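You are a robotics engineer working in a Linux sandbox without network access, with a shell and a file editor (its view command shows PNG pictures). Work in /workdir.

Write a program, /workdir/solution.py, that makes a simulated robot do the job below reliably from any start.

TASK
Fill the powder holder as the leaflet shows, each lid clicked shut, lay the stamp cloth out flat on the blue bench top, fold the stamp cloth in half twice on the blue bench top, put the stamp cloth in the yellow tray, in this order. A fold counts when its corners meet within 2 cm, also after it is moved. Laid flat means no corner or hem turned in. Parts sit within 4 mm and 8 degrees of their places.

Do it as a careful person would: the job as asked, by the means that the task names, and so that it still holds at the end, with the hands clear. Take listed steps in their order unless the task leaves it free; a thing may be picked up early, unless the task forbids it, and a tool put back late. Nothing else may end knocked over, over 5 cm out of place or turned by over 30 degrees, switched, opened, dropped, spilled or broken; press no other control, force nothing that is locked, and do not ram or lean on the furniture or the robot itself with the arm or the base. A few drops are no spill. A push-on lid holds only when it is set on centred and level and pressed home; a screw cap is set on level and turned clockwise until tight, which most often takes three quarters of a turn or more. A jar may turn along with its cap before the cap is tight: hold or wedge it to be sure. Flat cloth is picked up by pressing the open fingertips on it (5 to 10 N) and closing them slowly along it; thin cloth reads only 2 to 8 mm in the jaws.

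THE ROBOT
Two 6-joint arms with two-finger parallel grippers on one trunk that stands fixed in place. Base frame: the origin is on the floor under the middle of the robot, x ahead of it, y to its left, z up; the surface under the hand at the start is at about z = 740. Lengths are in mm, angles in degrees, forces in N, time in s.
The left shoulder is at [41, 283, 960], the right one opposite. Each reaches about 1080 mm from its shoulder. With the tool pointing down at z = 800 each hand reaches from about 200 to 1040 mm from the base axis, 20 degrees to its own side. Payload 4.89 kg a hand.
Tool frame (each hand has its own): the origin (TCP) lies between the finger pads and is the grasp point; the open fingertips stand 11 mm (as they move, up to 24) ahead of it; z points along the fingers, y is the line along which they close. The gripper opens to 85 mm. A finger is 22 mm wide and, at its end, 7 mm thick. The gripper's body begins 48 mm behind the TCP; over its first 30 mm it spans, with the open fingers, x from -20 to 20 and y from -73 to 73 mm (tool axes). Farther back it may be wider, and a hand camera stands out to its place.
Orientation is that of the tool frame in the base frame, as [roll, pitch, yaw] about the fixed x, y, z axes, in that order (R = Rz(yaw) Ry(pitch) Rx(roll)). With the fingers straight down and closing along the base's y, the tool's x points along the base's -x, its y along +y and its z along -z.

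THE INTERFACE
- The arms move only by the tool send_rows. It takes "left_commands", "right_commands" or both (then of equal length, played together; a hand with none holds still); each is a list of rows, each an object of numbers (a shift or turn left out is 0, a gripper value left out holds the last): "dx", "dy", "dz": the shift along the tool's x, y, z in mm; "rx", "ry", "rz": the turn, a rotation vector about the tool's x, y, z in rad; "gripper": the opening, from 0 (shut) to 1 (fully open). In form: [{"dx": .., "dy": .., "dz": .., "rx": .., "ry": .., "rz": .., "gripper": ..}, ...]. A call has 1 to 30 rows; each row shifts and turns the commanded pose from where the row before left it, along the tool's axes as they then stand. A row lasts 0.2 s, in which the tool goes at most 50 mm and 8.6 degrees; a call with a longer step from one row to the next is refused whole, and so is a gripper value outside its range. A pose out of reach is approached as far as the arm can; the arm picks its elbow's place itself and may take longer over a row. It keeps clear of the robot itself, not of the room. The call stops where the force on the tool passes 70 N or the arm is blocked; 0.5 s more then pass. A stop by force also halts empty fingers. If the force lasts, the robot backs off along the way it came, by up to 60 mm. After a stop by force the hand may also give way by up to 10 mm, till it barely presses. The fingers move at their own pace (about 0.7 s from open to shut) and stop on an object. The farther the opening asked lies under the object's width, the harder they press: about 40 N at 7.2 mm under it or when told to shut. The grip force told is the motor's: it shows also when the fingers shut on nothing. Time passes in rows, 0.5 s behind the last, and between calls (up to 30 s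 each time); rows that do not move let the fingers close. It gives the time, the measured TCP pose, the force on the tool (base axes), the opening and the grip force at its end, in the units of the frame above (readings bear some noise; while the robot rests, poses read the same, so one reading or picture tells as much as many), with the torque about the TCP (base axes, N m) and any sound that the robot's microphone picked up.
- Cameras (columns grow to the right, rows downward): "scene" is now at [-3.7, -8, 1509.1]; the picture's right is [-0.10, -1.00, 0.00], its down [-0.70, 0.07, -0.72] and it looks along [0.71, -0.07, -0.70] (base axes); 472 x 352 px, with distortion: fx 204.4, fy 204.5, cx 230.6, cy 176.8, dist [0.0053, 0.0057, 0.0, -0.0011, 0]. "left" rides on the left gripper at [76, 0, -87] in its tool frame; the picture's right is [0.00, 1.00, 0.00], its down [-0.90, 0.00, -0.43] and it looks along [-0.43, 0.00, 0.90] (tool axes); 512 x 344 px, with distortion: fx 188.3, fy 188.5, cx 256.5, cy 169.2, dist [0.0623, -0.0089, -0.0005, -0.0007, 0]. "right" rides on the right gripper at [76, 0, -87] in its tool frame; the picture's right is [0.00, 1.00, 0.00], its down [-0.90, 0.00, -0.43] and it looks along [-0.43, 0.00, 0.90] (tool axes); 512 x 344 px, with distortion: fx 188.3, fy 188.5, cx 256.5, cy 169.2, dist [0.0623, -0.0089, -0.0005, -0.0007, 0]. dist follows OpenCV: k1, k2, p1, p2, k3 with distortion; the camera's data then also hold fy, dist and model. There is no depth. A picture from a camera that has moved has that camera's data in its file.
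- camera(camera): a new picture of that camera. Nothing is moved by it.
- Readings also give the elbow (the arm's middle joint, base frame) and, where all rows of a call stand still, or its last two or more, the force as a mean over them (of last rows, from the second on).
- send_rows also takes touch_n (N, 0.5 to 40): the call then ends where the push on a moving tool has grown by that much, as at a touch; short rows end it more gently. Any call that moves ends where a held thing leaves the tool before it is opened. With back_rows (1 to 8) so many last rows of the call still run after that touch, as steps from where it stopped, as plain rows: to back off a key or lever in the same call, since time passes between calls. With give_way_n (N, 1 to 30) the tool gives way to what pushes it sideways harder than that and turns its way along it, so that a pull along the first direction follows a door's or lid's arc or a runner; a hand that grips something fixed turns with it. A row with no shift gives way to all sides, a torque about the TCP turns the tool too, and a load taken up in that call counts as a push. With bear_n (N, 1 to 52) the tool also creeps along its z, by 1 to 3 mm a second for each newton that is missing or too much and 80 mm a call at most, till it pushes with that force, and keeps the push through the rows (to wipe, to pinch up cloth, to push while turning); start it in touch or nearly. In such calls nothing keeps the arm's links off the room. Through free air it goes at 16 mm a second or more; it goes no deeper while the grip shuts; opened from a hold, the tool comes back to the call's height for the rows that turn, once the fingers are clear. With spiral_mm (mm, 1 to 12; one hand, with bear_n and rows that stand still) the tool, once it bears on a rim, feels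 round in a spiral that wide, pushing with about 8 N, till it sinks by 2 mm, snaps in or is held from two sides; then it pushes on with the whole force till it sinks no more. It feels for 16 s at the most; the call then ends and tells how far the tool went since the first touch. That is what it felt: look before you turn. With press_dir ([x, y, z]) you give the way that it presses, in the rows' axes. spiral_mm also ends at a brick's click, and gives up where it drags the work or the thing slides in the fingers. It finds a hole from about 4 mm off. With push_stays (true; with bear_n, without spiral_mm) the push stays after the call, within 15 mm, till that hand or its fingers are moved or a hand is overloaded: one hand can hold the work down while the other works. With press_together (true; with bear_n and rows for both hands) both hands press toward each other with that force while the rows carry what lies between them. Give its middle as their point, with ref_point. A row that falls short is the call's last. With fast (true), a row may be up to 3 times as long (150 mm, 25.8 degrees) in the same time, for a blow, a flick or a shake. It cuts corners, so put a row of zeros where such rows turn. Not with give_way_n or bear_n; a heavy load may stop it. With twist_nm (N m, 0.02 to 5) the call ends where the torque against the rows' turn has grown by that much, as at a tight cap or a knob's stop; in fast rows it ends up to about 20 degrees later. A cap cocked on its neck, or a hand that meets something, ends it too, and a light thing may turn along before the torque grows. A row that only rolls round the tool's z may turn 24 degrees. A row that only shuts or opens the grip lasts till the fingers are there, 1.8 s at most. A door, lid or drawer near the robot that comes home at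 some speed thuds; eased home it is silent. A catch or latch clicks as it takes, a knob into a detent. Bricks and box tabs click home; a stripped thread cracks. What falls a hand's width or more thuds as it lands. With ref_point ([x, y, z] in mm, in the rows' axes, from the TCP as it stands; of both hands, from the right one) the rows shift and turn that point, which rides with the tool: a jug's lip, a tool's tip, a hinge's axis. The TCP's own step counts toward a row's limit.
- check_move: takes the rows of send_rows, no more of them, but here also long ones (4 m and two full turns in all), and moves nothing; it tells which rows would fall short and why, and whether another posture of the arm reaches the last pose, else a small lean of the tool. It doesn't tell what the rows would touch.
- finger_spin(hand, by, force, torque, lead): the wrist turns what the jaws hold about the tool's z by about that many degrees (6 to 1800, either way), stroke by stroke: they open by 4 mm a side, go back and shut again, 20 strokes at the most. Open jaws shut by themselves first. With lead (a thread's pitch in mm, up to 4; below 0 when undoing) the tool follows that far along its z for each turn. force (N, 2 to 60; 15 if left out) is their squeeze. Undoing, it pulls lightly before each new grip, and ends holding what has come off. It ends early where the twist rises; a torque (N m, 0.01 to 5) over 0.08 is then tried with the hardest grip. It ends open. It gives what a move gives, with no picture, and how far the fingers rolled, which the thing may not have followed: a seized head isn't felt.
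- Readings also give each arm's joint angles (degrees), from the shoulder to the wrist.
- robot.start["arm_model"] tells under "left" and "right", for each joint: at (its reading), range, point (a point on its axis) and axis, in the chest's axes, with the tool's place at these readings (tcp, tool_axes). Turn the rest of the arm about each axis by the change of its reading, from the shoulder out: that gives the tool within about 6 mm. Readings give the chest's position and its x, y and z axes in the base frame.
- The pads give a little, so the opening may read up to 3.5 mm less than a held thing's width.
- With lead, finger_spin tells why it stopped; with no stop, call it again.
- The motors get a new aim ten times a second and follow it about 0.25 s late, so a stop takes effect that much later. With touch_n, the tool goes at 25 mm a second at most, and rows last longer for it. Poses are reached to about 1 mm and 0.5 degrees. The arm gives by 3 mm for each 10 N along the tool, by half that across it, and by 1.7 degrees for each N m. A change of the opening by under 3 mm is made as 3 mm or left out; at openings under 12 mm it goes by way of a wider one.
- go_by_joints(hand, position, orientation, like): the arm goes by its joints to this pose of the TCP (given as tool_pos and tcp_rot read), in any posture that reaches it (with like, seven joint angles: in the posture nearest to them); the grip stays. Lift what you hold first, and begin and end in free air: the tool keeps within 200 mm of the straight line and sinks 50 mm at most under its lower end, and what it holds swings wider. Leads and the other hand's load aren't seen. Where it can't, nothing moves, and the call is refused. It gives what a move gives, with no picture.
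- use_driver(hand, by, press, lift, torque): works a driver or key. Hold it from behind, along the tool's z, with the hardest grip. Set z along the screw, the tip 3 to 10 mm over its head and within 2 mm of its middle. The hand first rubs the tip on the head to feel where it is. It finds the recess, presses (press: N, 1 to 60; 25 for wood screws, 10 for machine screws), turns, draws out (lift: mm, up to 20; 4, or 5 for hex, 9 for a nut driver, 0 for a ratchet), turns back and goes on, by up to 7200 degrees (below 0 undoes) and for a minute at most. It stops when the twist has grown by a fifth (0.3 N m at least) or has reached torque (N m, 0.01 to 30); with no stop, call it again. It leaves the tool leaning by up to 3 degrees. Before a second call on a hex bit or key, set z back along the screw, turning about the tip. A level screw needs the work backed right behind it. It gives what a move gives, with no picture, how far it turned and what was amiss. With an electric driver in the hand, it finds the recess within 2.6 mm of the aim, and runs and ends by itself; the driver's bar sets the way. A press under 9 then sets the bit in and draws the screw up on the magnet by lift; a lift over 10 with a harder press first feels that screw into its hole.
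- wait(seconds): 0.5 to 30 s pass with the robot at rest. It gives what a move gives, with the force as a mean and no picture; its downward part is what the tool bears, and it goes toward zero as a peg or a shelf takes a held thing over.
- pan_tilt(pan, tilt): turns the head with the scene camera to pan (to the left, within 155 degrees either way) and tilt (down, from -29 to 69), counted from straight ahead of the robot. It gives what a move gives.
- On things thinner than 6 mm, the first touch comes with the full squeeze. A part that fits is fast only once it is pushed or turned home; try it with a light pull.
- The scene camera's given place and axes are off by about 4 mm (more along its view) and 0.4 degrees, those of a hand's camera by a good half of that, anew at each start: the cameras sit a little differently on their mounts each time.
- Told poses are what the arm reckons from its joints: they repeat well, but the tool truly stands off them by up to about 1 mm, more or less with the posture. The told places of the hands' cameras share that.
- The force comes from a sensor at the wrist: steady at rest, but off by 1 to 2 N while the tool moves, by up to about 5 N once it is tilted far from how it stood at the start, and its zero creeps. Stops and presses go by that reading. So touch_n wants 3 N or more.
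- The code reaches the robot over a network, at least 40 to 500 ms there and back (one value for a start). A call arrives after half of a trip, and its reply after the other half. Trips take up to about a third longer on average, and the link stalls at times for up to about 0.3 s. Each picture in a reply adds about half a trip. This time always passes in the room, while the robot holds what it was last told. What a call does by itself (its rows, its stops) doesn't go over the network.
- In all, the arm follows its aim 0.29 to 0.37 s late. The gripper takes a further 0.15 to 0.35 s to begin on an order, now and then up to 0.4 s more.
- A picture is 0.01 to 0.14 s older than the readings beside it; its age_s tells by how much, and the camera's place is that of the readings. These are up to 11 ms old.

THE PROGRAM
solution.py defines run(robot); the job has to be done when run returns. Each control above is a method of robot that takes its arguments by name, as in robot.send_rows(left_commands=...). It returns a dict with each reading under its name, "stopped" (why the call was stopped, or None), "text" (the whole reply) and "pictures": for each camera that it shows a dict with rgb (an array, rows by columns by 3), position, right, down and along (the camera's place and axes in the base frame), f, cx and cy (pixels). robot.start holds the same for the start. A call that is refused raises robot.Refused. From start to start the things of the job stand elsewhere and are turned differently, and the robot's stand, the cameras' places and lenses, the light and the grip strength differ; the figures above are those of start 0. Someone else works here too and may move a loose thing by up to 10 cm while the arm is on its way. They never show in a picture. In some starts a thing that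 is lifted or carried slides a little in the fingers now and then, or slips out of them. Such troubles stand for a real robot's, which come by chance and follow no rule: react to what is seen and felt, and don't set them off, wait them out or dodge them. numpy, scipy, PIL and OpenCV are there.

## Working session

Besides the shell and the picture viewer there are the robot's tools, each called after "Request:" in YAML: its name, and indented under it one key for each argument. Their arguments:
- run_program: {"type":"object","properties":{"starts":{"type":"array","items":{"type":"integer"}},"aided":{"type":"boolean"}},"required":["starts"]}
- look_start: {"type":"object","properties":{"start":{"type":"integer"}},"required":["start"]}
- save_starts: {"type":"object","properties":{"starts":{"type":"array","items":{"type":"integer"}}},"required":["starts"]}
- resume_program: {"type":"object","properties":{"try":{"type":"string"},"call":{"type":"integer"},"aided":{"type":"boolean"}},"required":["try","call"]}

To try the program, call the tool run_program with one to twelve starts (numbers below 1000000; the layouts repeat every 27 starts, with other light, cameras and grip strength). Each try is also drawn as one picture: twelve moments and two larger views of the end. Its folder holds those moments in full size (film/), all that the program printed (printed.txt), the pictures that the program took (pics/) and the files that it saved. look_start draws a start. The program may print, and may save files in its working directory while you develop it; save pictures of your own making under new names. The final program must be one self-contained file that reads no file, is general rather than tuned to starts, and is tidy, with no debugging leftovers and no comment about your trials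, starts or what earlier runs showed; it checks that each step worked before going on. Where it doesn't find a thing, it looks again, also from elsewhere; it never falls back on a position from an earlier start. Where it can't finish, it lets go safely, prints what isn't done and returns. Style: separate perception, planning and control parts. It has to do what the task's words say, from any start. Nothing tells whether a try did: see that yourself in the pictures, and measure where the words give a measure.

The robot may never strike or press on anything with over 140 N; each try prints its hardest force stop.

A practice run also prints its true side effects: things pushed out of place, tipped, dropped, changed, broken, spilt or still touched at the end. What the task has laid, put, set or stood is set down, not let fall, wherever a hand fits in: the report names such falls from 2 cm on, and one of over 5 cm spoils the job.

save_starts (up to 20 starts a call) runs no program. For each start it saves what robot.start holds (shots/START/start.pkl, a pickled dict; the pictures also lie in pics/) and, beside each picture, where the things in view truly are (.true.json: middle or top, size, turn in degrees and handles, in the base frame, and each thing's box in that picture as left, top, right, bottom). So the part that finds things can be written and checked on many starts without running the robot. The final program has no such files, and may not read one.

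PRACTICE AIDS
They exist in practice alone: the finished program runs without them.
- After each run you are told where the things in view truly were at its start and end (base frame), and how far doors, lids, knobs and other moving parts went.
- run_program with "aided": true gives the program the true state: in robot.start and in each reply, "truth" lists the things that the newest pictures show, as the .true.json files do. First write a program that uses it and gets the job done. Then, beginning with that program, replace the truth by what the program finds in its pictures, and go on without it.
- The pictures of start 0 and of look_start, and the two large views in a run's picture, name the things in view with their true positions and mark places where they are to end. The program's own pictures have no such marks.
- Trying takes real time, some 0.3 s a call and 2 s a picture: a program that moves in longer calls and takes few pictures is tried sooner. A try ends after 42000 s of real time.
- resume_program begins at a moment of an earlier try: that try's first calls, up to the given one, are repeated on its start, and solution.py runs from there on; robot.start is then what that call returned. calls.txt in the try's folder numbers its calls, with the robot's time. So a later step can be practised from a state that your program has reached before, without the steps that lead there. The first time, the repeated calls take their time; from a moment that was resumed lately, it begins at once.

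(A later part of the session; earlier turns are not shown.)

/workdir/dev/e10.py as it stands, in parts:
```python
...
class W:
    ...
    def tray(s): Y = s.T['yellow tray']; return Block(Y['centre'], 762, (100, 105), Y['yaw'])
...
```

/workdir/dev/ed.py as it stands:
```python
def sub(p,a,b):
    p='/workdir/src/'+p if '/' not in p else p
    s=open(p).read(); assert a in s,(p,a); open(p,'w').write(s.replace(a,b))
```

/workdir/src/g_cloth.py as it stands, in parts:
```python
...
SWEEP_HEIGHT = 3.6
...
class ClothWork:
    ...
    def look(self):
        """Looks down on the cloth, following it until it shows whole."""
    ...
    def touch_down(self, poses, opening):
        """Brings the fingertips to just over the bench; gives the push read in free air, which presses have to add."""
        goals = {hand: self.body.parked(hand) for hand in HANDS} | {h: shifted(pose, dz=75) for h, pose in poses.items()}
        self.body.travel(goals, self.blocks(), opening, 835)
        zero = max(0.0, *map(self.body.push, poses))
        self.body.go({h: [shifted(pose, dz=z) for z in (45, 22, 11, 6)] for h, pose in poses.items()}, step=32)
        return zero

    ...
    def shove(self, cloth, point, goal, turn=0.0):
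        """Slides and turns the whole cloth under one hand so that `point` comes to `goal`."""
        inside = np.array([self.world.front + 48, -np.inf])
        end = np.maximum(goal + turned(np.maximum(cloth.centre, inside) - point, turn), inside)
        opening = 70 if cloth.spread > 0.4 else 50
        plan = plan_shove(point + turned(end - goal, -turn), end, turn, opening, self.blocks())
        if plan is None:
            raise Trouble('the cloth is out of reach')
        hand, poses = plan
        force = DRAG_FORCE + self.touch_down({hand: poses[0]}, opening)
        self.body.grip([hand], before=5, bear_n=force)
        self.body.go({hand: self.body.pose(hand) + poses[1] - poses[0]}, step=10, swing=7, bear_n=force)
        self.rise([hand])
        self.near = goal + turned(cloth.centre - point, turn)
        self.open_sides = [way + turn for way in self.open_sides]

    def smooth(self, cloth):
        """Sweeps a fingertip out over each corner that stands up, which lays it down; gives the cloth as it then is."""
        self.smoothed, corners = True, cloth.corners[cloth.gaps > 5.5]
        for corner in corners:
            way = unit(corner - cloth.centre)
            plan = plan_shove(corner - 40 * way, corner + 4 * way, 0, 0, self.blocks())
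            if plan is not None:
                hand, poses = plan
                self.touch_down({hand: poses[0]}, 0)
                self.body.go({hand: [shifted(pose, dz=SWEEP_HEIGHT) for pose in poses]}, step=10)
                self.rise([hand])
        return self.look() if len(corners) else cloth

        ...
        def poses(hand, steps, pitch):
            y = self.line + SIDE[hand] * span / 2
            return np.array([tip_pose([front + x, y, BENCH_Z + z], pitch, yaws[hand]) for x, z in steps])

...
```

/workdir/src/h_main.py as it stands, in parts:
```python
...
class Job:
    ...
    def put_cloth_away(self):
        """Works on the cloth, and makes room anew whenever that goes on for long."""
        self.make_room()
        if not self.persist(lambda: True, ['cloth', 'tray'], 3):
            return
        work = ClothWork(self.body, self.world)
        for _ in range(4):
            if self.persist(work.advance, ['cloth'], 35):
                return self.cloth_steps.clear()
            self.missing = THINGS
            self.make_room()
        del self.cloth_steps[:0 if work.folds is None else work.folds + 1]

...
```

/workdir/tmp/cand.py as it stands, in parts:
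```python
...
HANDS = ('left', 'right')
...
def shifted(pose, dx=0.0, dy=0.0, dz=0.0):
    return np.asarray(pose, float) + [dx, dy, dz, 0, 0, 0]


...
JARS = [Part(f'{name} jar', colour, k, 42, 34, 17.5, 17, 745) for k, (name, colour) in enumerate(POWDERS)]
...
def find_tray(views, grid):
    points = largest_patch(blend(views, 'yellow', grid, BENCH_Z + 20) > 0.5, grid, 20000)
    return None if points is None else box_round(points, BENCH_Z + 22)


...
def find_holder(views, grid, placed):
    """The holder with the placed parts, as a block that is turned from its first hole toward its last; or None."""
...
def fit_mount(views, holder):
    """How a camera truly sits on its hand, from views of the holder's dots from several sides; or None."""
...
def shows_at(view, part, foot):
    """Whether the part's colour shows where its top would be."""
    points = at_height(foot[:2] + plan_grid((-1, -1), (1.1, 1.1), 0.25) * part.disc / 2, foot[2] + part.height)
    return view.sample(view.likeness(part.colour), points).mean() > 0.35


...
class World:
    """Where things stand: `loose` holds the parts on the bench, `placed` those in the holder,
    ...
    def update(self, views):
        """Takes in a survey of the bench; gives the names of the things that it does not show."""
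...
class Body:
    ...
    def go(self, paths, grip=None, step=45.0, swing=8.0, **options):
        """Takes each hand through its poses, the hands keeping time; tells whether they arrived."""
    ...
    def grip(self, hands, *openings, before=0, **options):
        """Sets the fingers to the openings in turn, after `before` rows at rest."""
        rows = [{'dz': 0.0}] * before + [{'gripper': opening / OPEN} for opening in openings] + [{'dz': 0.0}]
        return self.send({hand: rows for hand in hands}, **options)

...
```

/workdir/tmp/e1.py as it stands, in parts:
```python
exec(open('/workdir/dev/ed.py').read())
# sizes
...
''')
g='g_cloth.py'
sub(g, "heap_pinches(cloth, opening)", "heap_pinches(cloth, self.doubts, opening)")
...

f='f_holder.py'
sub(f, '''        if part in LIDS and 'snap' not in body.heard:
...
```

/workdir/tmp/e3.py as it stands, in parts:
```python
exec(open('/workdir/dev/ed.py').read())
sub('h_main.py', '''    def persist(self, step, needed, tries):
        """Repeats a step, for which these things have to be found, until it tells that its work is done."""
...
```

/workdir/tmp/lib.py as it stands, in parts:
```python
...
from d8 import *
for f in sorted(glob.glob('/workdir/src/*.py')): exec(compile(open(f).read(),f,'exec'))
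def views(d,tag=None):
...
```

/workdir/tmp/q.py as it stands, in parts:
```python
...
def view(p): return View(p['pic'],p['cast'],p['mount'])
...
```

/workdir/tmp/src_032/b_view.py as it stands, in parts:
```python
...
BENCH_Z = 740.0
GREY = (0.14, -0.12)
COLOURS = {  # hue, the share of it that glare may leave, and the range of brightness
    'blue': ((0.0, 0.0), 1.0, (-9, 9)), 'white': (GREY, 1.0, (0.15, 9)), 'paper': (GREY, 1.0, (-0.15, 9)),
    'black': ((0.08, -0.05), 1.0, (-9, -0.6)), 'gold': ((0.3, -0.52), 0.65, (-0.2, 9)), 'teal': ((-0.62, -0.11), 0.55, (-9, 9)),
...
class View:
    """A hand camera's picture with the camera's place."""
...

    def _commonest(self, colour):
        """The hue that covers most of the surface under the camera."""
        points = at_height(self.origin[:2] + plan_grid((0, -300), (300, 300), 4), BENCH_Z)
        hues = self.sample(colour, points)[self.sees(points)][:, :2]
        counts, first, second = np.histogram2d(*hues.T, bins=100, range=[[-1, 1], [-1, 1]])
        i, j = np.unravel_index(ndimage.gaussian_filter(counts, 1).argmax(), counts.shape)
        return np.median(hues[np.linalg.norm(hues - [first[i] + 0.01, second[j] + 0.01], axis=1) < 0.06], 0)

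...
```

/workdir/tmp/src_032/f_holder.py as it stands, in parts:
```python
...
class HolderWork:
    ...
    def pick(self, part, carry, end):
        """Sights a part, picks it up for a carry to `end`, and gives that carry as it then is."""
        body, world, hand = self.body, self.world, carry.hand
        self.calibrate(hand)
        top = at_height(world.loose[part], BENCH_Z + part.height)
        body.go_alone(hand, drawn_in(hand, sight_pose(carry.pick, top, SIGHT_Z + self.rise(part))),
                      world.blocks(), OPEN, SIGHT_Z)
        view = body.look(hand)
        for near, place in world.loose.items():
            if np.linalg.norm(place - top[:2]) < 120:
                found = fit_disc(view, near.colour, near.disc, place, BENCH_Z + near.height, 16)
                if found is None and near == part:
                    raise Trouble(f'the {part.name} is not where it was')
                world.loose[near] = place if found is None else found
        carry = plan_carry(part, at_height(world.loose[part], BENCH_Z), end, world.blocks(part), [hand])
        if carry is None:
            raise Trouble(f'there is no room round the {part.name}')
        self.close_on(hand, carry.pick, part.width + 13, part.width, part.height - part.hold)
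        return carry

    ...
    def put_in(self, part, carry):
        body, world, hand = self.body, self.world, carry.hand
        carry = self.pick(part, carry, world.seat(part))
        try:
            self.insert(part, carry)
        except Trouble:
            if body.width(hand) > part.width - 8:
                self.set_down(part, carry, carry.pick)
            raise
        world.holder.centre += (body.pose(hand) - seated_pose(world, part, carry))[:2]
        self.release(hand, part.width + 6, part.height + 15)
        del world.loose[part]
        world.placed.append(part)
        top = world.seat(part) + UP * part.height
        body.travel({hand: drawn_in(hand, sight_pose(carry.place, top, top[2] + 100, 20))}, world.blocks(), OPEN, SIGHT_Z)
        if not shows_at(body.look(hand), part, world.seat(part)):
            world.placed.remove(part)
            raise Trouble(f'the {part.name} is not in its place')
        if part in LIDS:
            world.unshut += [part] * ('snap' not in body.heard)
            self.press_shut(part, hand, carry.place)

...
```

```bash
cd /workdir && for f in seed y2 y3 x22 trace trace2 devtail; do echo "## $f"; cat dev/$f.py | cut -c1-240; done; cat dev/cl.sh; head -c 1500 dev/devlib.py
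```

```text
## seed
SEED = 1; SIDEWAYS = False
## y2
# ---- resume at a flat cloth: fold, stow, and stop after the look that follows the first stow
def run(robot):
    body, world = Body(robot), World()
    world.holder = Block((1016, -152), HOLDER_Z, HOLDER_HALF, -111); world.placed = list(PARTS)
    survey(body, world, ['cloth', 'tray'])
    work = ClothWork(body, world); work.chance = np.random.default_rng(SEED); work.line += work.chance.uniform(-10, 10)
    work.folds = 0
    if SIDEWAYS:
        c = work.look(); work.shove(c, c.centre, c.centre + [45, 0]); c = work.look()
        work.attempts = 1; work.doubts = np.array([25.0, -25, 25, 25]); work.folds = None
    for _ in range(14):
        try:
            if work.advance(): break
        except Trouble: pass
        if NOW.get('step') == 'stow' and np.linalg.norm(work.near - world.tray.centre) < 1:
            c = work.look(); log('RESULT', c.is_folded(2)); break
## y3
# ---- pictures and widths round each closing of the stow's take
_grip = Body.grip
def grip_(self, hands, *o, **k):
    watch = NOW.get('step') == 'stow' and o and o[-1] == 0
    def shot(tag):
        self.look('right'); N.append(0); cv2.imwrite(f'g_{len(N):02d}_{tag}.png', self.pic['rgb'][..., ::-1])
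    if watch and len(o) == 1: shot('open')
    r = _grip(self, hands, *o, **k)
    if watch: shot('shut'); log('   shut', self.width('right'), self.state['right_grip_force'], corners_(self).round().astype(int).tolist() if corners_(self) is not None else None)
    return r
Body.grip = grip_
_hang = hang_
def hang_(s, tag):
    _hang(s, tag); N.append(0); cv2.imwrite(f'g_{len(N):02d}_{tag}.png', s.body.pic['rgb'][..., ::-1])
## x22
# ---- logging of the corners while the pack is carried; looks round the smoothing
def corners_(b):
    t = truth(b).get('stamp cloth'); return None if not t else np.array(t['own_corners'])
def presmooth(s, c):
    q = corners_(s.body)
    if q is not None and c.gaps.max() > 5.5: log('  gaps', [float(c.gaps[np.linalg.norm(c.corners - p[:2], axis=1).argmin()].round(1)) for p in q])
    if c.gaps.max() > 5.5: log('SMOOTH', SWEEP_HEIGHT)
hook(ClothWork, 'smooth', lambda *a: 0, presmooth)
hook(ClothWork, 'look', lambda s, c: NOW.update(cloth=c, work=s))
def hang_(s, tag):
    s.body.look('right'); q = corners_(s.body); p = s.body.pose('right'); tip = p[:3] + tip_ahead(0) * axes_of(p)[:, 2]
    if q is not None: log('  ', tag, turned((q - tip)[:, :2], -NOW.get("turn", 0)).round().astype(int).tolist(), (q - tip)[:, 2].round().astype(int).tolist(), s.body.width('right'))
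    if SIDEVIEW: s.body.robot.camera(camera='scene')
SIDEVIEW = False
_go = Body.go
def go_(self, paths, *a, **k):
    r = _go(self, paths, *a, **k)
    if NOW.get('step') == 'stow' and k.get('step') in (22, 12) and self.width('right') < 24: hang_(NOW['work'], 'hang' if k['step'] == 22 else 'laid')
    return r
Body.go = go_
_pst = plan_stow
def plan_stow(*a):
    r = _pst(*a)
    if r: NOW['turn'] = r[0]; log('  entry', round(r[0]), 'len', round(a[2]), round(a[3]), r[1][1][3:].round(), r[1][-1][3:].round())
    return r
hook(Cloth, 'ledge', lambda s, r: r and log('  ledge', int(r)))
## trace
# ---- development tracing
TRUE = {}; NOW = {}; N = [0]; PICS = []
NAME = {p: (p.name.replace(' jar', ' powder jar').replace(' lid', ' jar lid').replace('dabber', 'anti static dabber').replace('brush', 'powder brush')) for p in PARTS}
def blook(self, hand):
    p = self.robot.camera(camera=hand); self.state = dict(self.state, truth=p.get('truth', [])); TRUE.update(truth(self))
    v = self.view = View(p['pictures'][hand], self.cast[hand], self.mount.get(hand)); self.cast[hand] = v.cast; self.pic = p['pictures'][hand]
    PICS.append(dict(pic=self.pic, hand=hand, mount=self.mount.get(hand), cast=v.cast, truth=truth(self), clock=self.state['clock'])); pickle.dump(PICS[-1], open(f'pic_{len(PICS):03d}.pkl', 'wb'))
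    return v
Body.look = blook
def hook(cls, name, after, before=None):
    f = getattr(cls, name)
    def g(self, *a, **k):
        if before: before(self, *a, **k)
        r = f(self, *a, **k); after(self, r, *a, **k); return r
    setattr(cls, name, g)
def send(self, rows, **o):
    ok = _send(self, rows, **o); s = self.state
    if not ok and ('touch_n' not in o or 'as much as was asked' not in str(s['stopped'])) and 'spiral_mm' not in o: log('   !', round(s['clock'], 1), str(s['stopped'])[:110], [l[:110] for l in s['text'].split('\n') if 'reach' in l])
    if NOW.get('pose') is not None and ('touch_n' in o or 'bear_n' in o):
        h = next(iter(rows)); NOW['text'] += ' %s%s' % ('T' if 'touch_n' in o else 'B%d' % o['bear_n'], (self.pose(h) - NOW['pose'])[:3].round(1).tolist()) + ('*' if s.get('heard') else '')
        if 'spiral_mm' in o and 'it sank and bears' not in str(s['stopped']): NOW['text'] += ' <' + str(s['stopped'])[28:120] + '>'
    return ok
Body.send = send
_T = Trouble.__init__
def T_(self, *a): _T(self, *a); log('   TROUBLE', a, NOW.get('text', ''), 'pic', len(PICS)); NOW.update(pose=None, text='')
Trouble.__init__ = T_
def err(name, xy): return (np.array(xy) - TRUE[name]['centre'][:2]).round(1).tolist() if name in TRUE else '?'
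hook(World, 'update', lambda s, r, v: log('survey', r, 'pic', len(PICS), 'front', s.front, 'worst', max([0] + [int(np.linalg.norm(err(NAME[p], q))) for p, q in s.loose.items() if NAME[p] in TRUE])))
hook(HolderWork, 'calibrate', lambda s, r, h: (h in s.body.mount and not NOW.get(h)) and (NOW.update({h: 1}), log('mount', h, s.body.mount[h].round(2).tolist())))
hook(HolderWork, 'slide', lambda s, r, c, g: log('holder', s.world.holder.centre.round(), round(s.world.holder.turn), err('powder holder', s.world.holder.centre), 'cost %.1f' % c(s.world.holder.centre[None], np.array([s.world.holder.turn]))
def picked(s, r, part, carry, end): NOW['text'] = f"{part.name} {r.hand[0]}{-r.pick[4]:.0f} err{err(NAME[part], s.world.loose[part])} w{s.body.width(r.hand)}"
hook(HolderWork, 'pick', picked)
def sighted(s, r, hand, near):
    if NOW.get('part'): NOW['pose'] = grip_pose(s.world.seat(NOW['part']) + UP * NOW['part'].hold, NOW['part'].width, *NOW['carry'].place[3:5]); NOW['part'] = None
hook(HolderWork, 'sight_holder', sighted)
hook(HolderWork, 'insert', lambda *a: NOW.update(pose=None), lambda s, part, carry: NOW.update(part=part, carry=carry))
hook(HolderWork, 'press_shut', lambda s, r, *a: NOW.update(text=NOW['text'] + ' pressed ' + s.body.heard))
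_shows = shows_at
def shows_at(view, part, foot):
    points = at_height(foot[:2] + plan_grid((-1, -1), (1.1, 1.1), 0.25) * part.disc / 2, foot[2] + part.height)
    NOW['text'] += ' seen %.2f' % view.sample(view.likeness(part.colour), points).mean(); return _shows(view, part, foot)
hook(HolderWork, 'advance', lambda s, r, p: (log(round(s.body.state['clock']), NOW['text']), NOW.update(text='')))
## trace2
# ---- cloth tracing
def seen_(self, c):
    b = self.body; name = f'{N[0]:02d}'; N[0] += 1
    snap(b, b.view, name, c.centre); t = truth(b).get('stamp cloth'); s = ''
    if t:
        q = np.array(t['own_corners']); d = lambda i, j: int(np.linalg.norm(q[i] - q[j]))
        s = f"{(q - [TRUE['blue bench top']['top'][0] - 269, 0, 740]).astype(int).tolist()} open {t['lies_open']} top {t['top_z'] - 740:.0f} d {[d(0,1), d(1,2), d(2,3), d(3,0), d(0,2), d(1,3)]} e {self.world.front - TRUE['blue bench top']['
    log(f"L{name} p{len(PICS)} t{b.state['clock']:.0f} {c.spread:.3f} {c.sides.round().astype(int).tolist()} g{c.gaps.max():.0f} | {s}".replace(', ', ','))
hook(ClothWork, 'look', seen_)
hook(ClothWork, '__init__', lambda s, r, *a: log('CLOTH line', s.line, 'mounts', list(s.body.mount)))
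W_ = lambda s: [s.body.width(h) for h in HANDS]
hook(ClothWork, 'take', lambda s, r, *a, **k: log('  take', r[1], [s.body.width(h) for h in r[0]], [round(s.body.force(h)[2]) for h in r[0]]))
hook(ClothWork, 'shove', lambda s, r, c, p, g, t=0: log('  shove', np.round(np.array(g) - p), round(t)))
hook(ClothWork, 'tow', lambda s, r, c, e: r or log('  tow refused'))
hook(ClothWork, 'let_go', lambda *a: 0, lambda s, hs, *a: NOW.get('step') in ('fold', 'stow') and log('  end', *[(tip_ahead(0) * axes_of(s.body.pose(h))[:, 2] + s.body.pose(h)[:3] - [s.world.front, 0, 740]).round().astype(int).tolist() + [r
hook(ClothWork, 'trail', lambda s, r, y, sp, l: log('  trail', NOW.get('w'), W_(s) if np.ptp([NOW['w'], W_(s)], axis=0).max() > 1 else ''), lambda s, *a: NOW.update(w=W_(s)))
_plan_lift = plan_lift
def plan_lift(*a):
    r = _plan_lift(*a); log('  pinch', r and ({3: 'hem', 6: 'corner', 8: 'heap'}[len(r[0].swerves)], (np.round(r[0].points) - [round(a[2]), 0]).tolist(), [r[1][h][3:5].round().tolist() for h in r[1]])); return r
for n_ in ('fold', 'stow', 'lay_by_hem', 'bring_near'): hook(ClothWork, n_, lambda *a: 0, lambda *a, n_=n_: (log(n_.upper()), NOW.update(step=n_)))
_adv = ClothWork.advance
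def adv(self):
    NOW.setdefault('t0', self.body.state['clock'])
    if self.body.state['clock'] - NOW['t0'] > LIMIT: raise RuntimeError('time limit')
    r = _adv(self)
    if r: log('DONE')
    return r
ClothWork.advance = adv
LIMIT = 1100
## devtail

_run = run
def run(robot):
    try: _run(robot)
    except Exception:
        import traceback; log(traceback.format_exc())
    log('END real', time.time() - T0)
#!/bin/bash
# cloth part of logs: dev/cl.sh RUN START...
r=$1; shift; for s in "$@"; do echo == $s; sed -n '/CLOTH line/,$p' /workdir/runs/${r}_start$s/log.txt | grep -v -E '^  File|^    [a-z~^ ]|Traceback|^END|^$|^survey|^CLOTH|Runtime' | sed -E 's/ e -?[0-9.]+$//; s/ p[0-9]+ t/ t/; s/\.0\b//g; s/, /,/g; s/ open / o/; s/ top / h/' | cut -c1-${W:-200}; done


import time, os, pickle, re
T0 = time.time()
START = int((re.findall(r'start(\d+)', os.getcwd()) or [0])[-1])
def log(*a):
    with open('log.txt', 'a') as f: print(*[np.round(x, 1).tolist() if isinstance(x, (np.ndarray, float)) else x for x in a], file=f)
_send = Body.send
def send(self, rows, **o):
    ok = _send(self, rows, **o)
    if not ok: log('   !', round(self.state['clock'], 1), [l[:150] for l in self.state['text'].split('\n') if 'reach' in l or 'stop' in l])
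    return ok
Body.send = send
def truth(b): return {t['name']: t for t in b.state.get('truth', [])}
def rep(b, tag, hands=HANDS):
    log(f"{tag} t={b.state['clock']:.1f}/{time.time()-T0:.0f}", *[f"| {h[0]} {np.round(b.pose(h)).astype(int).tolist()} F={np.round(b.force(h),1).tolist()} w={b.width(h)}" for h in hands])
def cl(b, tag):
    t = truth(b).get('stamp cloth')
    if not t: log('  ', tag, 'no truth'); return None
    c = np.array(t['own_corners'])
    log('  ', tag, (c-[0,0,740]).astype(int).tolist(), 'open', t['lies_open'], 'top', t['top_z'], 'sides', np.round(np.linalg.norm(c-np.roll(c,-1,0),axis=1)).astype(int).tolist())
    return c
def snap(b, view, name, c, r=190):
    g = plan_grid((c[0]-r, c[1]-r), (c[0]+r, c[1]+r), 1.0)[::-1, ::-1]
    im = np.clip(view.sample(view.rgb, at_height(g, 742))*1.3, 0, 255).astype(np.uint8)
    t = truth(b).get('stamp cloth')
    for k, p in enumerate(t['own_corners'] if t else []):
        q = (int(c[1]+r-1-p[1]), int(c[0]+r-1-p[0])); cv2.circle(im, q, 2, (255,25
```

```bash
cd /workdir && cp -r src tmp/src_033 && python3 - <<'E'
exec(open('/workdir/dev/ed.py').read())
sub('b_view.py','''    def _commonest(self, colour):''','''    def lightened(self):
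        """Allows for the hand's shade on things that stand close under it; gives the view."""
        self.colour, self.likenesses = self.colour + np.float32([0, 0, HAND_SHADE]), {}
        return self

    def _commonest(self, colour):''')
sub('b_view.py','''GREY = (0.14, -0.12)
''','''GREY = (0.14, -0.12)
HAND_SHADE = 0.25
''')
sub('f_holder.py','''        view = body.look(hand)
        for near, place''','''        view = body.look(hand).lightened()
        for near, place''')
sub('f_holder.py','shows_at(body.look(hand), part','shows_at(body.look(hand).lightened(), part')
sub('g_cloth.py','''                self.body.go({hand: [shifted(pose, dz=SWEEP_HEIGHT) for pose in poses]}, step=10)
''','''                self.body.go({hand: [shifted(poses[k], dz=z) for k, z in ((0, SWEEP_HEIGHT), (1, SWEEP_HEIGHT), (1, 10))]}, step=10)
                self.body.grip([hand], 20)
''')
sub('h_main.py','for _ in range(4):','for _ in range(6):')
E
python3 - <<'E'
exec(open('/workdir/dev/ed.py').read())
sub('g_cloth.py','''                hand, poses = plan
                self.touch_down({hand: poses[0]}, 0)
                self.body.go({hand: [shifted(poses[k], dz=z) for k, z in ((0, SWEEP_HEIGHT), (1, SWEEP_HEIGHT), (1, 10))]}, step=10)
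                self.body.grip([hand], 20)
''','''                hand, (first, last) = plan
                self.touch_down({hand: first}, 0)
                self.body.go({hand: [*shifted([first, last], dz=SWEEP_HEIGHT), shifted(last, dz=10)]}, step=10)
                self.body.grip([hand], 20)  # frees a corner that has caught between the fingertips
''')
import glob,json,numpy as np
from PIL import Image
G={}; exec(''.join(open(f).read() for f in sorted(glob.glob('/workdir/src/*.py'))),G); globals().update({k:v for k,v in G.items() if not k.startswith('__')})
def load(f):
    j = json.load(open(f[:-4] + '.json')); j['rgb'] = np.array(Image.open(f).convert('RGB')); return j
d='/workdir/runs/033_start701/pics/'
P=lambda n: glob.glob(d+f'{n:03d}_*.png')[0]
sv=[View(load(P(n))) for n in (2,3,5,6,8,9)]
w=World(); print(w.update(sv), w.holder.centre, w.holder.turn, w.tray.centre, w.tray.half)
cast={'left':sv[0].cast,'right':sv[1].cast}
m=fit_mount([View(load(P(n)),cast['right']) for n in (13,15,18,20)],w.holder); print('right',m)
sv2=[View(load(P(n)),cast[h]) for n,h in zip((136,137,139,140,142,143),HANDS*3)]
h=find_holder(sv2,w.grid,JARS); print(h.centre,h.turn)
print('left',fit_mount([View(load(P(n)),cast['left']) for n in (37,39,42,44)],h))
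for n in (404,614,1482,1784):
    for mm in (None,m):
        t=find_tray([View(load(P(n)),cast['right'],mm)],w.grid); print(n,t.centre.round(1),t.half.round(1),round(t.turn,1),end=' | ')
    print()
E
```

```text
Traceback (most recent call last):
  File "<stdin>", line 18, in <module>
  File "<stdin>", line 17, in <lambda>
IndexError: list index out of range
```

```bash
cd /workdir; ls; diff -r src tmp/src_033; cat src/*.py | wc -l; diff <(cat tmp/src_033/*.py) solution.py && echo same033
```

```text
dev
pics
runs
shots
solution.py
src
start0
tmp
diff -r src/b_view.py tmp/src_033/b_view.py
10d9
< HAND_SHADE = 0.25
54,58d52
< 
<     def lightened(self):
<         """Allows for the hand's shade on things that stand close under it; gives the view."""
<         self.colour, self.likenesses = self.colour + np.float32([0, 0, HAND_SHADE]), {}
<         return self
diff -r src/f_holder.py tmp/src_033/f_holder.py
119c119
<         view = body.look(hand).lightened()
---
>         view = body.look(hand)
179c179
<         if not shows_at(body.look(hand).lightened(), part, world.seat(part)):
---
>         if not shows_at(body.look(hand), part, world.seat(part)):
diff -r src/g_cloth.py tmp/src_033/g_cloth.py
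97,100c97,99
<                 hand, (first, last) = plan
<                 self.touch_down({hand: first}, 0)
<                 self.body.go({hand: [*shifted([first, last], dz=SWEEP_HEIGHT), shifted(last, dz=10)]}, step=10)
<                 self.body.grip([hand], 20)  # frees a corner that has caught between the fingertips
---
>                 hand, poses = plan
>                 self.touch_down({hand: poses[0]}, 0)
>                 self.body.go({hand: [shifted(pose, dz=SWEEP_HEIGHT) for pose in poses]}, step=10)
diff -r src/h_main.py tmp/src_033/h_main.py
60c60
<         for _ in range(6):
---
>         for _ in range(4):
1913
same033
```

```bash
cd /workdir; sed -n 80,112p src/g_cloth.py; sed -n 45,95p src/h_main.py; cat src/*.py > solution.py; python3 -m pyflakes solution.py 2>&1 | head; TMO=250 N=3 timeout 300 dev/dry.sh 4 15 2>&1 | tail -20
```

```text
        if plan is None:
            raise Trouble('the cloth is out of reach')
        hand, poses = plan
        force = DRAG_FORCE + self.touch_down({hand: poses[0]}, opening)
        self.body.grip([hand], before=5, bear_n=force)
        self.body.go({hand: self.body.pose(hand) + poses[1] - poses[0]}, step=10, swing=7, bear_n=force)
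        self.rise([hand])
        self.near = goal + turned(cloth.centre - point, turn)
        self.open_sides = [way + turn for way in self.open_sides]

    def smooth(self, cloth):
        """Sweeps a fingertip out over each corner that stands up, which lays it down; gives the cloth as it then is."""
        self.smoothed, corners = True, cloth.corners[cloth.gaps > 5.5]
        for corner in corners:
            way = unit(corner - cloth.centre)
            plan = plan_shove(corner - 40 * way, corner + 4 * way, 0, 0, self.blocks())
            if plan is not None:
                hand, (first, last) = plan
                self.touch_down({hand: first}, 0)
                self.body.go({hand: [*shifted([first, last], dz=SWEEP_HEIGHT), shifted(last, dz=10)]}, step=10)
                self.body.grip([hand], 20)  # frees a corner that has caught between the fingertips
                self.rise([hand])
        return self.look() if len(corners) else cloth

    def tow(self, cloth, ends):
        """Draws a single layer by the ends of a hem until that stands out over the edge; tells whether it could."""
        body = self.body
        goal = np.array([self.world.front - SHEET_OVERHANG, np.clip(ends[:, 1].mean(), self.line - 50, self.line + 50)])
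        plan = plan_tow(ends, goal, self.blocks())
        if plan is None:
            return False
        force = DRAG_FORCE + self.touch_down(plan[0], 0)
        body.grip(HANDS, before=5, bear_n=force)
        for part in PARTS * 2:
            if [left for left in self.parts_left() if left.hole == part.hole][:1] == [part]:
                self.persist(lambda: work.advance(part), ['holder', part.name], 7)
        return not self.parts_left()

    def make_room(self):
        """Slides the holder out of the cloth's way."""
        self.persist(lambda: self.holder_work.slide(parking_cost(self.world), 0.2), ['holder', 'tray'], 8)

    def put_cloth_away(self):
        """Works on the cloth, and makes room anew whenever that goes on for long."""
        self.make_room()
        if not self.persist(lambda: True, ['cloth', 'tray'], 3):
            return
        work = ClothWork(self.body, self.world)
        for _ in range(6):
            if self.persist(work.advance, ['cloth'], 35):
                return self.cloth_steps.clear()
            self.missing = THINGS
            self.make_room()
        del self.cloth_steps[:0 if work.folds is None else work.folds + 1]

    def finish(self):
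        undone = [f'{"shut" if part in LIDS else "put in"} the {part.name}' for part in self.parts_left()] + self.cloth_steps
        print(f'Not done: {", ".join(undone)}.' if undone else 'The job is done.')
        with contextlib.suppress(Trouble):
            self.body.clear_hands()


def run(robot):
    job = Job(robot)
    try:
        if job.fill_holder():
            job.put_cloth_away()
    finally:
        job.finish()
python3.13: No module named pyflakes
The job is done.
4 calls 267 pics 61 clock 573 cpu 38 placed 10
The job is done.
15 calls 266 pics 61 clock 574 cpu 38 placed 10
```

```bash
cd /workdir; sed -n 100,190p src/f_holder.py; sed -n 20,75p src/b_view.py; grep -n "def plan_sweep" -A32 src/d3_cloth_plan.py
```

```text
        first = slide.poses[0].copy()
        first[:2] = world.holder.at(turned(first[:2] - before.centre, -before.turn))
        first[3] += world.holder.turn - before.turn
        self.close_on(hand, first, slide.opening, slide.width, 14)
        arrived = body.go({hand: slide.poses[1:]}, step=14, swing=4)
        world.holder = slide.goal
        self.release(hand, slide.opening, 60)
        if not arrived:
            raise Trouble('the holder does not slide')
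        self.look_at_holder(hand, body.pose(hand))
        return False

    def pick(self, part, carry, end):
        """Sights a part, picks it up for a carry to `end`, and gives that carry as it then is."""
        body, world, hand = self.body, self.world, carry.hand
        self.calibrate(hand)
        top = at_height(world.loose[part], BENCH_Z + part.height)
        body.go_alone(hand, drawn_in(hand, sight_pose(carry.pick, top, SIGHT_Z + self.rise(part))),
                      world.blocks(), OPEN, SIGHT_Z)
        view = body.look(hand).lightened()
        for near, place in world.loose.items():
            if np.linalg.norm(place - top[:2]) < 120:
                found = fit_disc(view, near.colour, near.disc, place, BENCH_Z + near.height, 16)
                if found is None and near == part:
                    raise Trouble(f'the {part.name} is not where it was')
                world.loose[near] = place if found is None else found
        carry = plan_carry(part, at_height(world.loose[part], BENCH_Z), end, world.blocks(part), [hand])
        if carry is None:
            raise Trouble(f'there is no room round the {part.name}')
        self.close_on(hand, carry.pick, part.width + 13, part.width, part.height - part.hold)
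        return carry

    def bring(self, part, carry, goal):
        """Carries the held part to a pose, no higher than it has to."""
        hand, load = carry.hand, load_balls(part, carry.pick)
        blocks = self.world.blocks(part) + self.world.contents()
        self.body.go({hand: [shifted(self.body.pose(hand), dz=z) for z in (4, 10)]})
        self.body.travel({hand: goal}, blocks, None, carry.pick[2] + 14, load)

    def set_down(self, part, carry, pose):
        self.bring(part, carry, shifted(pose, dz=14))
        self.body.go({carry.hand: shifted(pose, dz=-3)}, touch_n=4)
        self.release(carry.hand, part.width + 12, part.height + 15)

    def insert(self, part, carry):
        """Takes the held part to its hole, or a lid to its jar, and feels it home."""
        body, world, hand = self.body, self.world, carry.hand
        self.bring(part, carry, hole_sight(world, part, carry, self.rise(part)))
        if not self.sight_holder(hand, world.seat(part)):
            raise Trouble('the holder is not where it was')
        pose = seated_pose(world, part, carry)
        entry = 8 if part in LIDS else HOLDER_Z - part.seat
        if not body.go({hand: [np.maximum(pose, [-np.inf, -np.inf, body.pose(hand)[2], *[-np.inf] * 3]),
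                               shifted(pose, dz=entry + 14), shifted(pose, dz=entry + 5)]}, step=20):
            raise Trouble(f'the {part.name} was stopped on its way')
        body.heard = ''
        body.go({hand: shifted(pose, dz=-3)}, touch_n=4)
        for options in ({}, {'spiral_mm': 5}, {'spiral_mm': 8}, None):
            if body.pose(hand)[2] < pose[2] + 4 or 'snap' in body.heard:
                return
            if options is not None:
                body.bear_down(hand, 10, **options)
        raise Trouble(f'the {part.name} does not go in')

    def put_in(self, part, carry):
        body, world, hand = self.body, self.world, carry.hand
        carry = self.pick(part, carry, world.seat(part))
        try:
            self.insert(part, carry)
        except Trouble:
            if body.width(hand) > part.width - 8:
                self.set_down(part, carry, carry.pick)
            raise
        world.holder.centre += (body.pose(hand) - seated_pose(world, part, carry))[:2]
        self.release(hand, part.width + 6, part.height + 15)
        del world.loose[part]
        world.placed.append(part)
        top = world.seat(part) + UP * part.height
        body.travel({hand: drawn_in(hand, sight_pose(carry.place, top, top[2] + 100, 20))}, world.blocks(), OPEN, SIGHT_Z)
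        if not shows_at(body.look(hand).lightened(), part, world.seat(part)):
            world.placed.remove(part)
            raise Trouble(f'the {part.name} is not in its place')
        if part in LIDS:
            world.unshut += [part] * ('snap' not in body.heard)
            self.press_shut(part, hand, carry.place)

    def press_shut(self, lid, hand, like):
        """Presses a seated lid home with the shut fingers, turned like the given pose; harder until it has clicked."""
        body, world = self.body, self.world
        pose = pose_with([11.0 * np.sign(round(like[4])), 0, tip_ahead(0)], world.seat(lid) + UP * lid.height, *like[3:5])
        body.go_alone(hand, shifted(pose, dz=30), world.blocks(), 0, SIGHT_Z)

def plan_grid(low, high, step):
    """Points of the bench's plane, as an array of rows (x) by columns (y)."""
    return np.stack(np.meshgrid(np.arange(low[0], high[0], step), np.arange(low[1], high[1], step),
                                indexing='ij'), -1)


class View:
    """A hand camera's picture with the camera's place."""

    def __init__(self, picture, cast=None, mount=None):
        u, _, vt = np.linalg.svd(np.array([picture[k] for k in ('right', 'down', 'along')], float))
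        self.told = np.array(picture['position'], float), u @ vt
        self.remount(np.zeros(6) if mount is None else mount)
        self.focal = np.array([picture['f'], picture.get('fy', picture['f'])])
        self.middle = np.array([picture['cx'], picture['cy']])
        self.lens = picture['dist']
        self.rgb = np.asarray(picture['rgb'], np.float32)
        self.clear = np.ones(self.rgb.shape[:2], np.float32)
        for mirror in (1, -1):
            cv2.fillPoly(self.clear, [np.int32(GRIPPER_OUTLINE * [mirror, 1] * self.focal + self.middle)], 0)
        logs = np.log(cv2.GaussianBlur(self.rgb, (0, 0), 0.6) + 6)
        colour = np.dstack([logs[..., 0] - logs[..., 1], logs[..., 2] - logs[..., 1], logs.mean(-1)])
        self.cast = self._commonest(colour) if cast is None else cast
        bench = (np.linalg.norm(colour[..., :2] - self.cast, axis=-1) < 0.06) & (self.clear > 0)
        level = np.percentile(colour[..., 2][bench if bench.sum() > 500 else self.clear > 0], 60)
        self.colour = colour - np.float32([*self.cast, level])
        self.likenesses = {}

    def remount(self, mount):
        """Corrects the camera's told place by a shift (mm) and a turn (degrees) in its own axes."""
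        origin, axes = self.told
        self.origin = origin + mount[:3] @ axes
        self.axes = Rotation.from_rotvec(mount[3:], degrees=True).as_matrix() @ axes

    def lightened(self):
        """Allows for the hand's shade on things that stand close under it; gives the view."""
        self.colour, self.likenesses = self.colour + np.float32([0, 0, HAND_SHADE]), {}
        return self

    def _commonest(self, colour):
        """The hue that covers most of the surface under the camera."""
        points = at_height(self.origin[:2] + plan_grid((0, -300), (300, 300), 4), BENCH_Z)
        hues = self.sample(colour, points)[self.sees(points)][:, :2]
        counts, first, second = np.histogram2d(*hues.T, bins=100, range=[[-1, 1], [-1, 1]])
        i, j = np.unravel_index(ndimage.gaussian_filter(counts, 1).argmax(), counts.shape)
        return np.median(hues[np.linalg.norm(hues - [first[i] + 0.01, second[j] + 0.01], axis=1) < 0.06], 0)

    def project(self, points):
        local = (np.asarray(points, float) - self.origin) @ self.axes.T
        x, y = np.moveaxis(local[..., :2] / np.maximum(local[..., 2:], 1e-3), -1, 0)
        k1, k2, p1, p2, k3 = self.lens
        r2 = np.minimum(x * x + y * y, 3.5)
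        gain = 1 + r2 * (k1 + r2 * (k2 + r2 * k3))
        bent = np.stack([x * gain + 2 * p1 * x * y + p2 * (r2 + 2 * x * x),
                         y * gain + 2 * p2 * x * y + p1 * (r2 + 2 * y * y)], -1)
```

```bash
cd /workdir; cp solution.py tmp/solution_034.py; rm -rf tmp/src_034; cp -r src tmp/src_034; ls runs | tail -15
```

```text
032_start687
032_start688
032_start689
033_start690
033_start691
033_start692
033_start693
033_start694
033_start695
033_start696
033_start698
033_start701
033_start702
033_start706
033_start710
```

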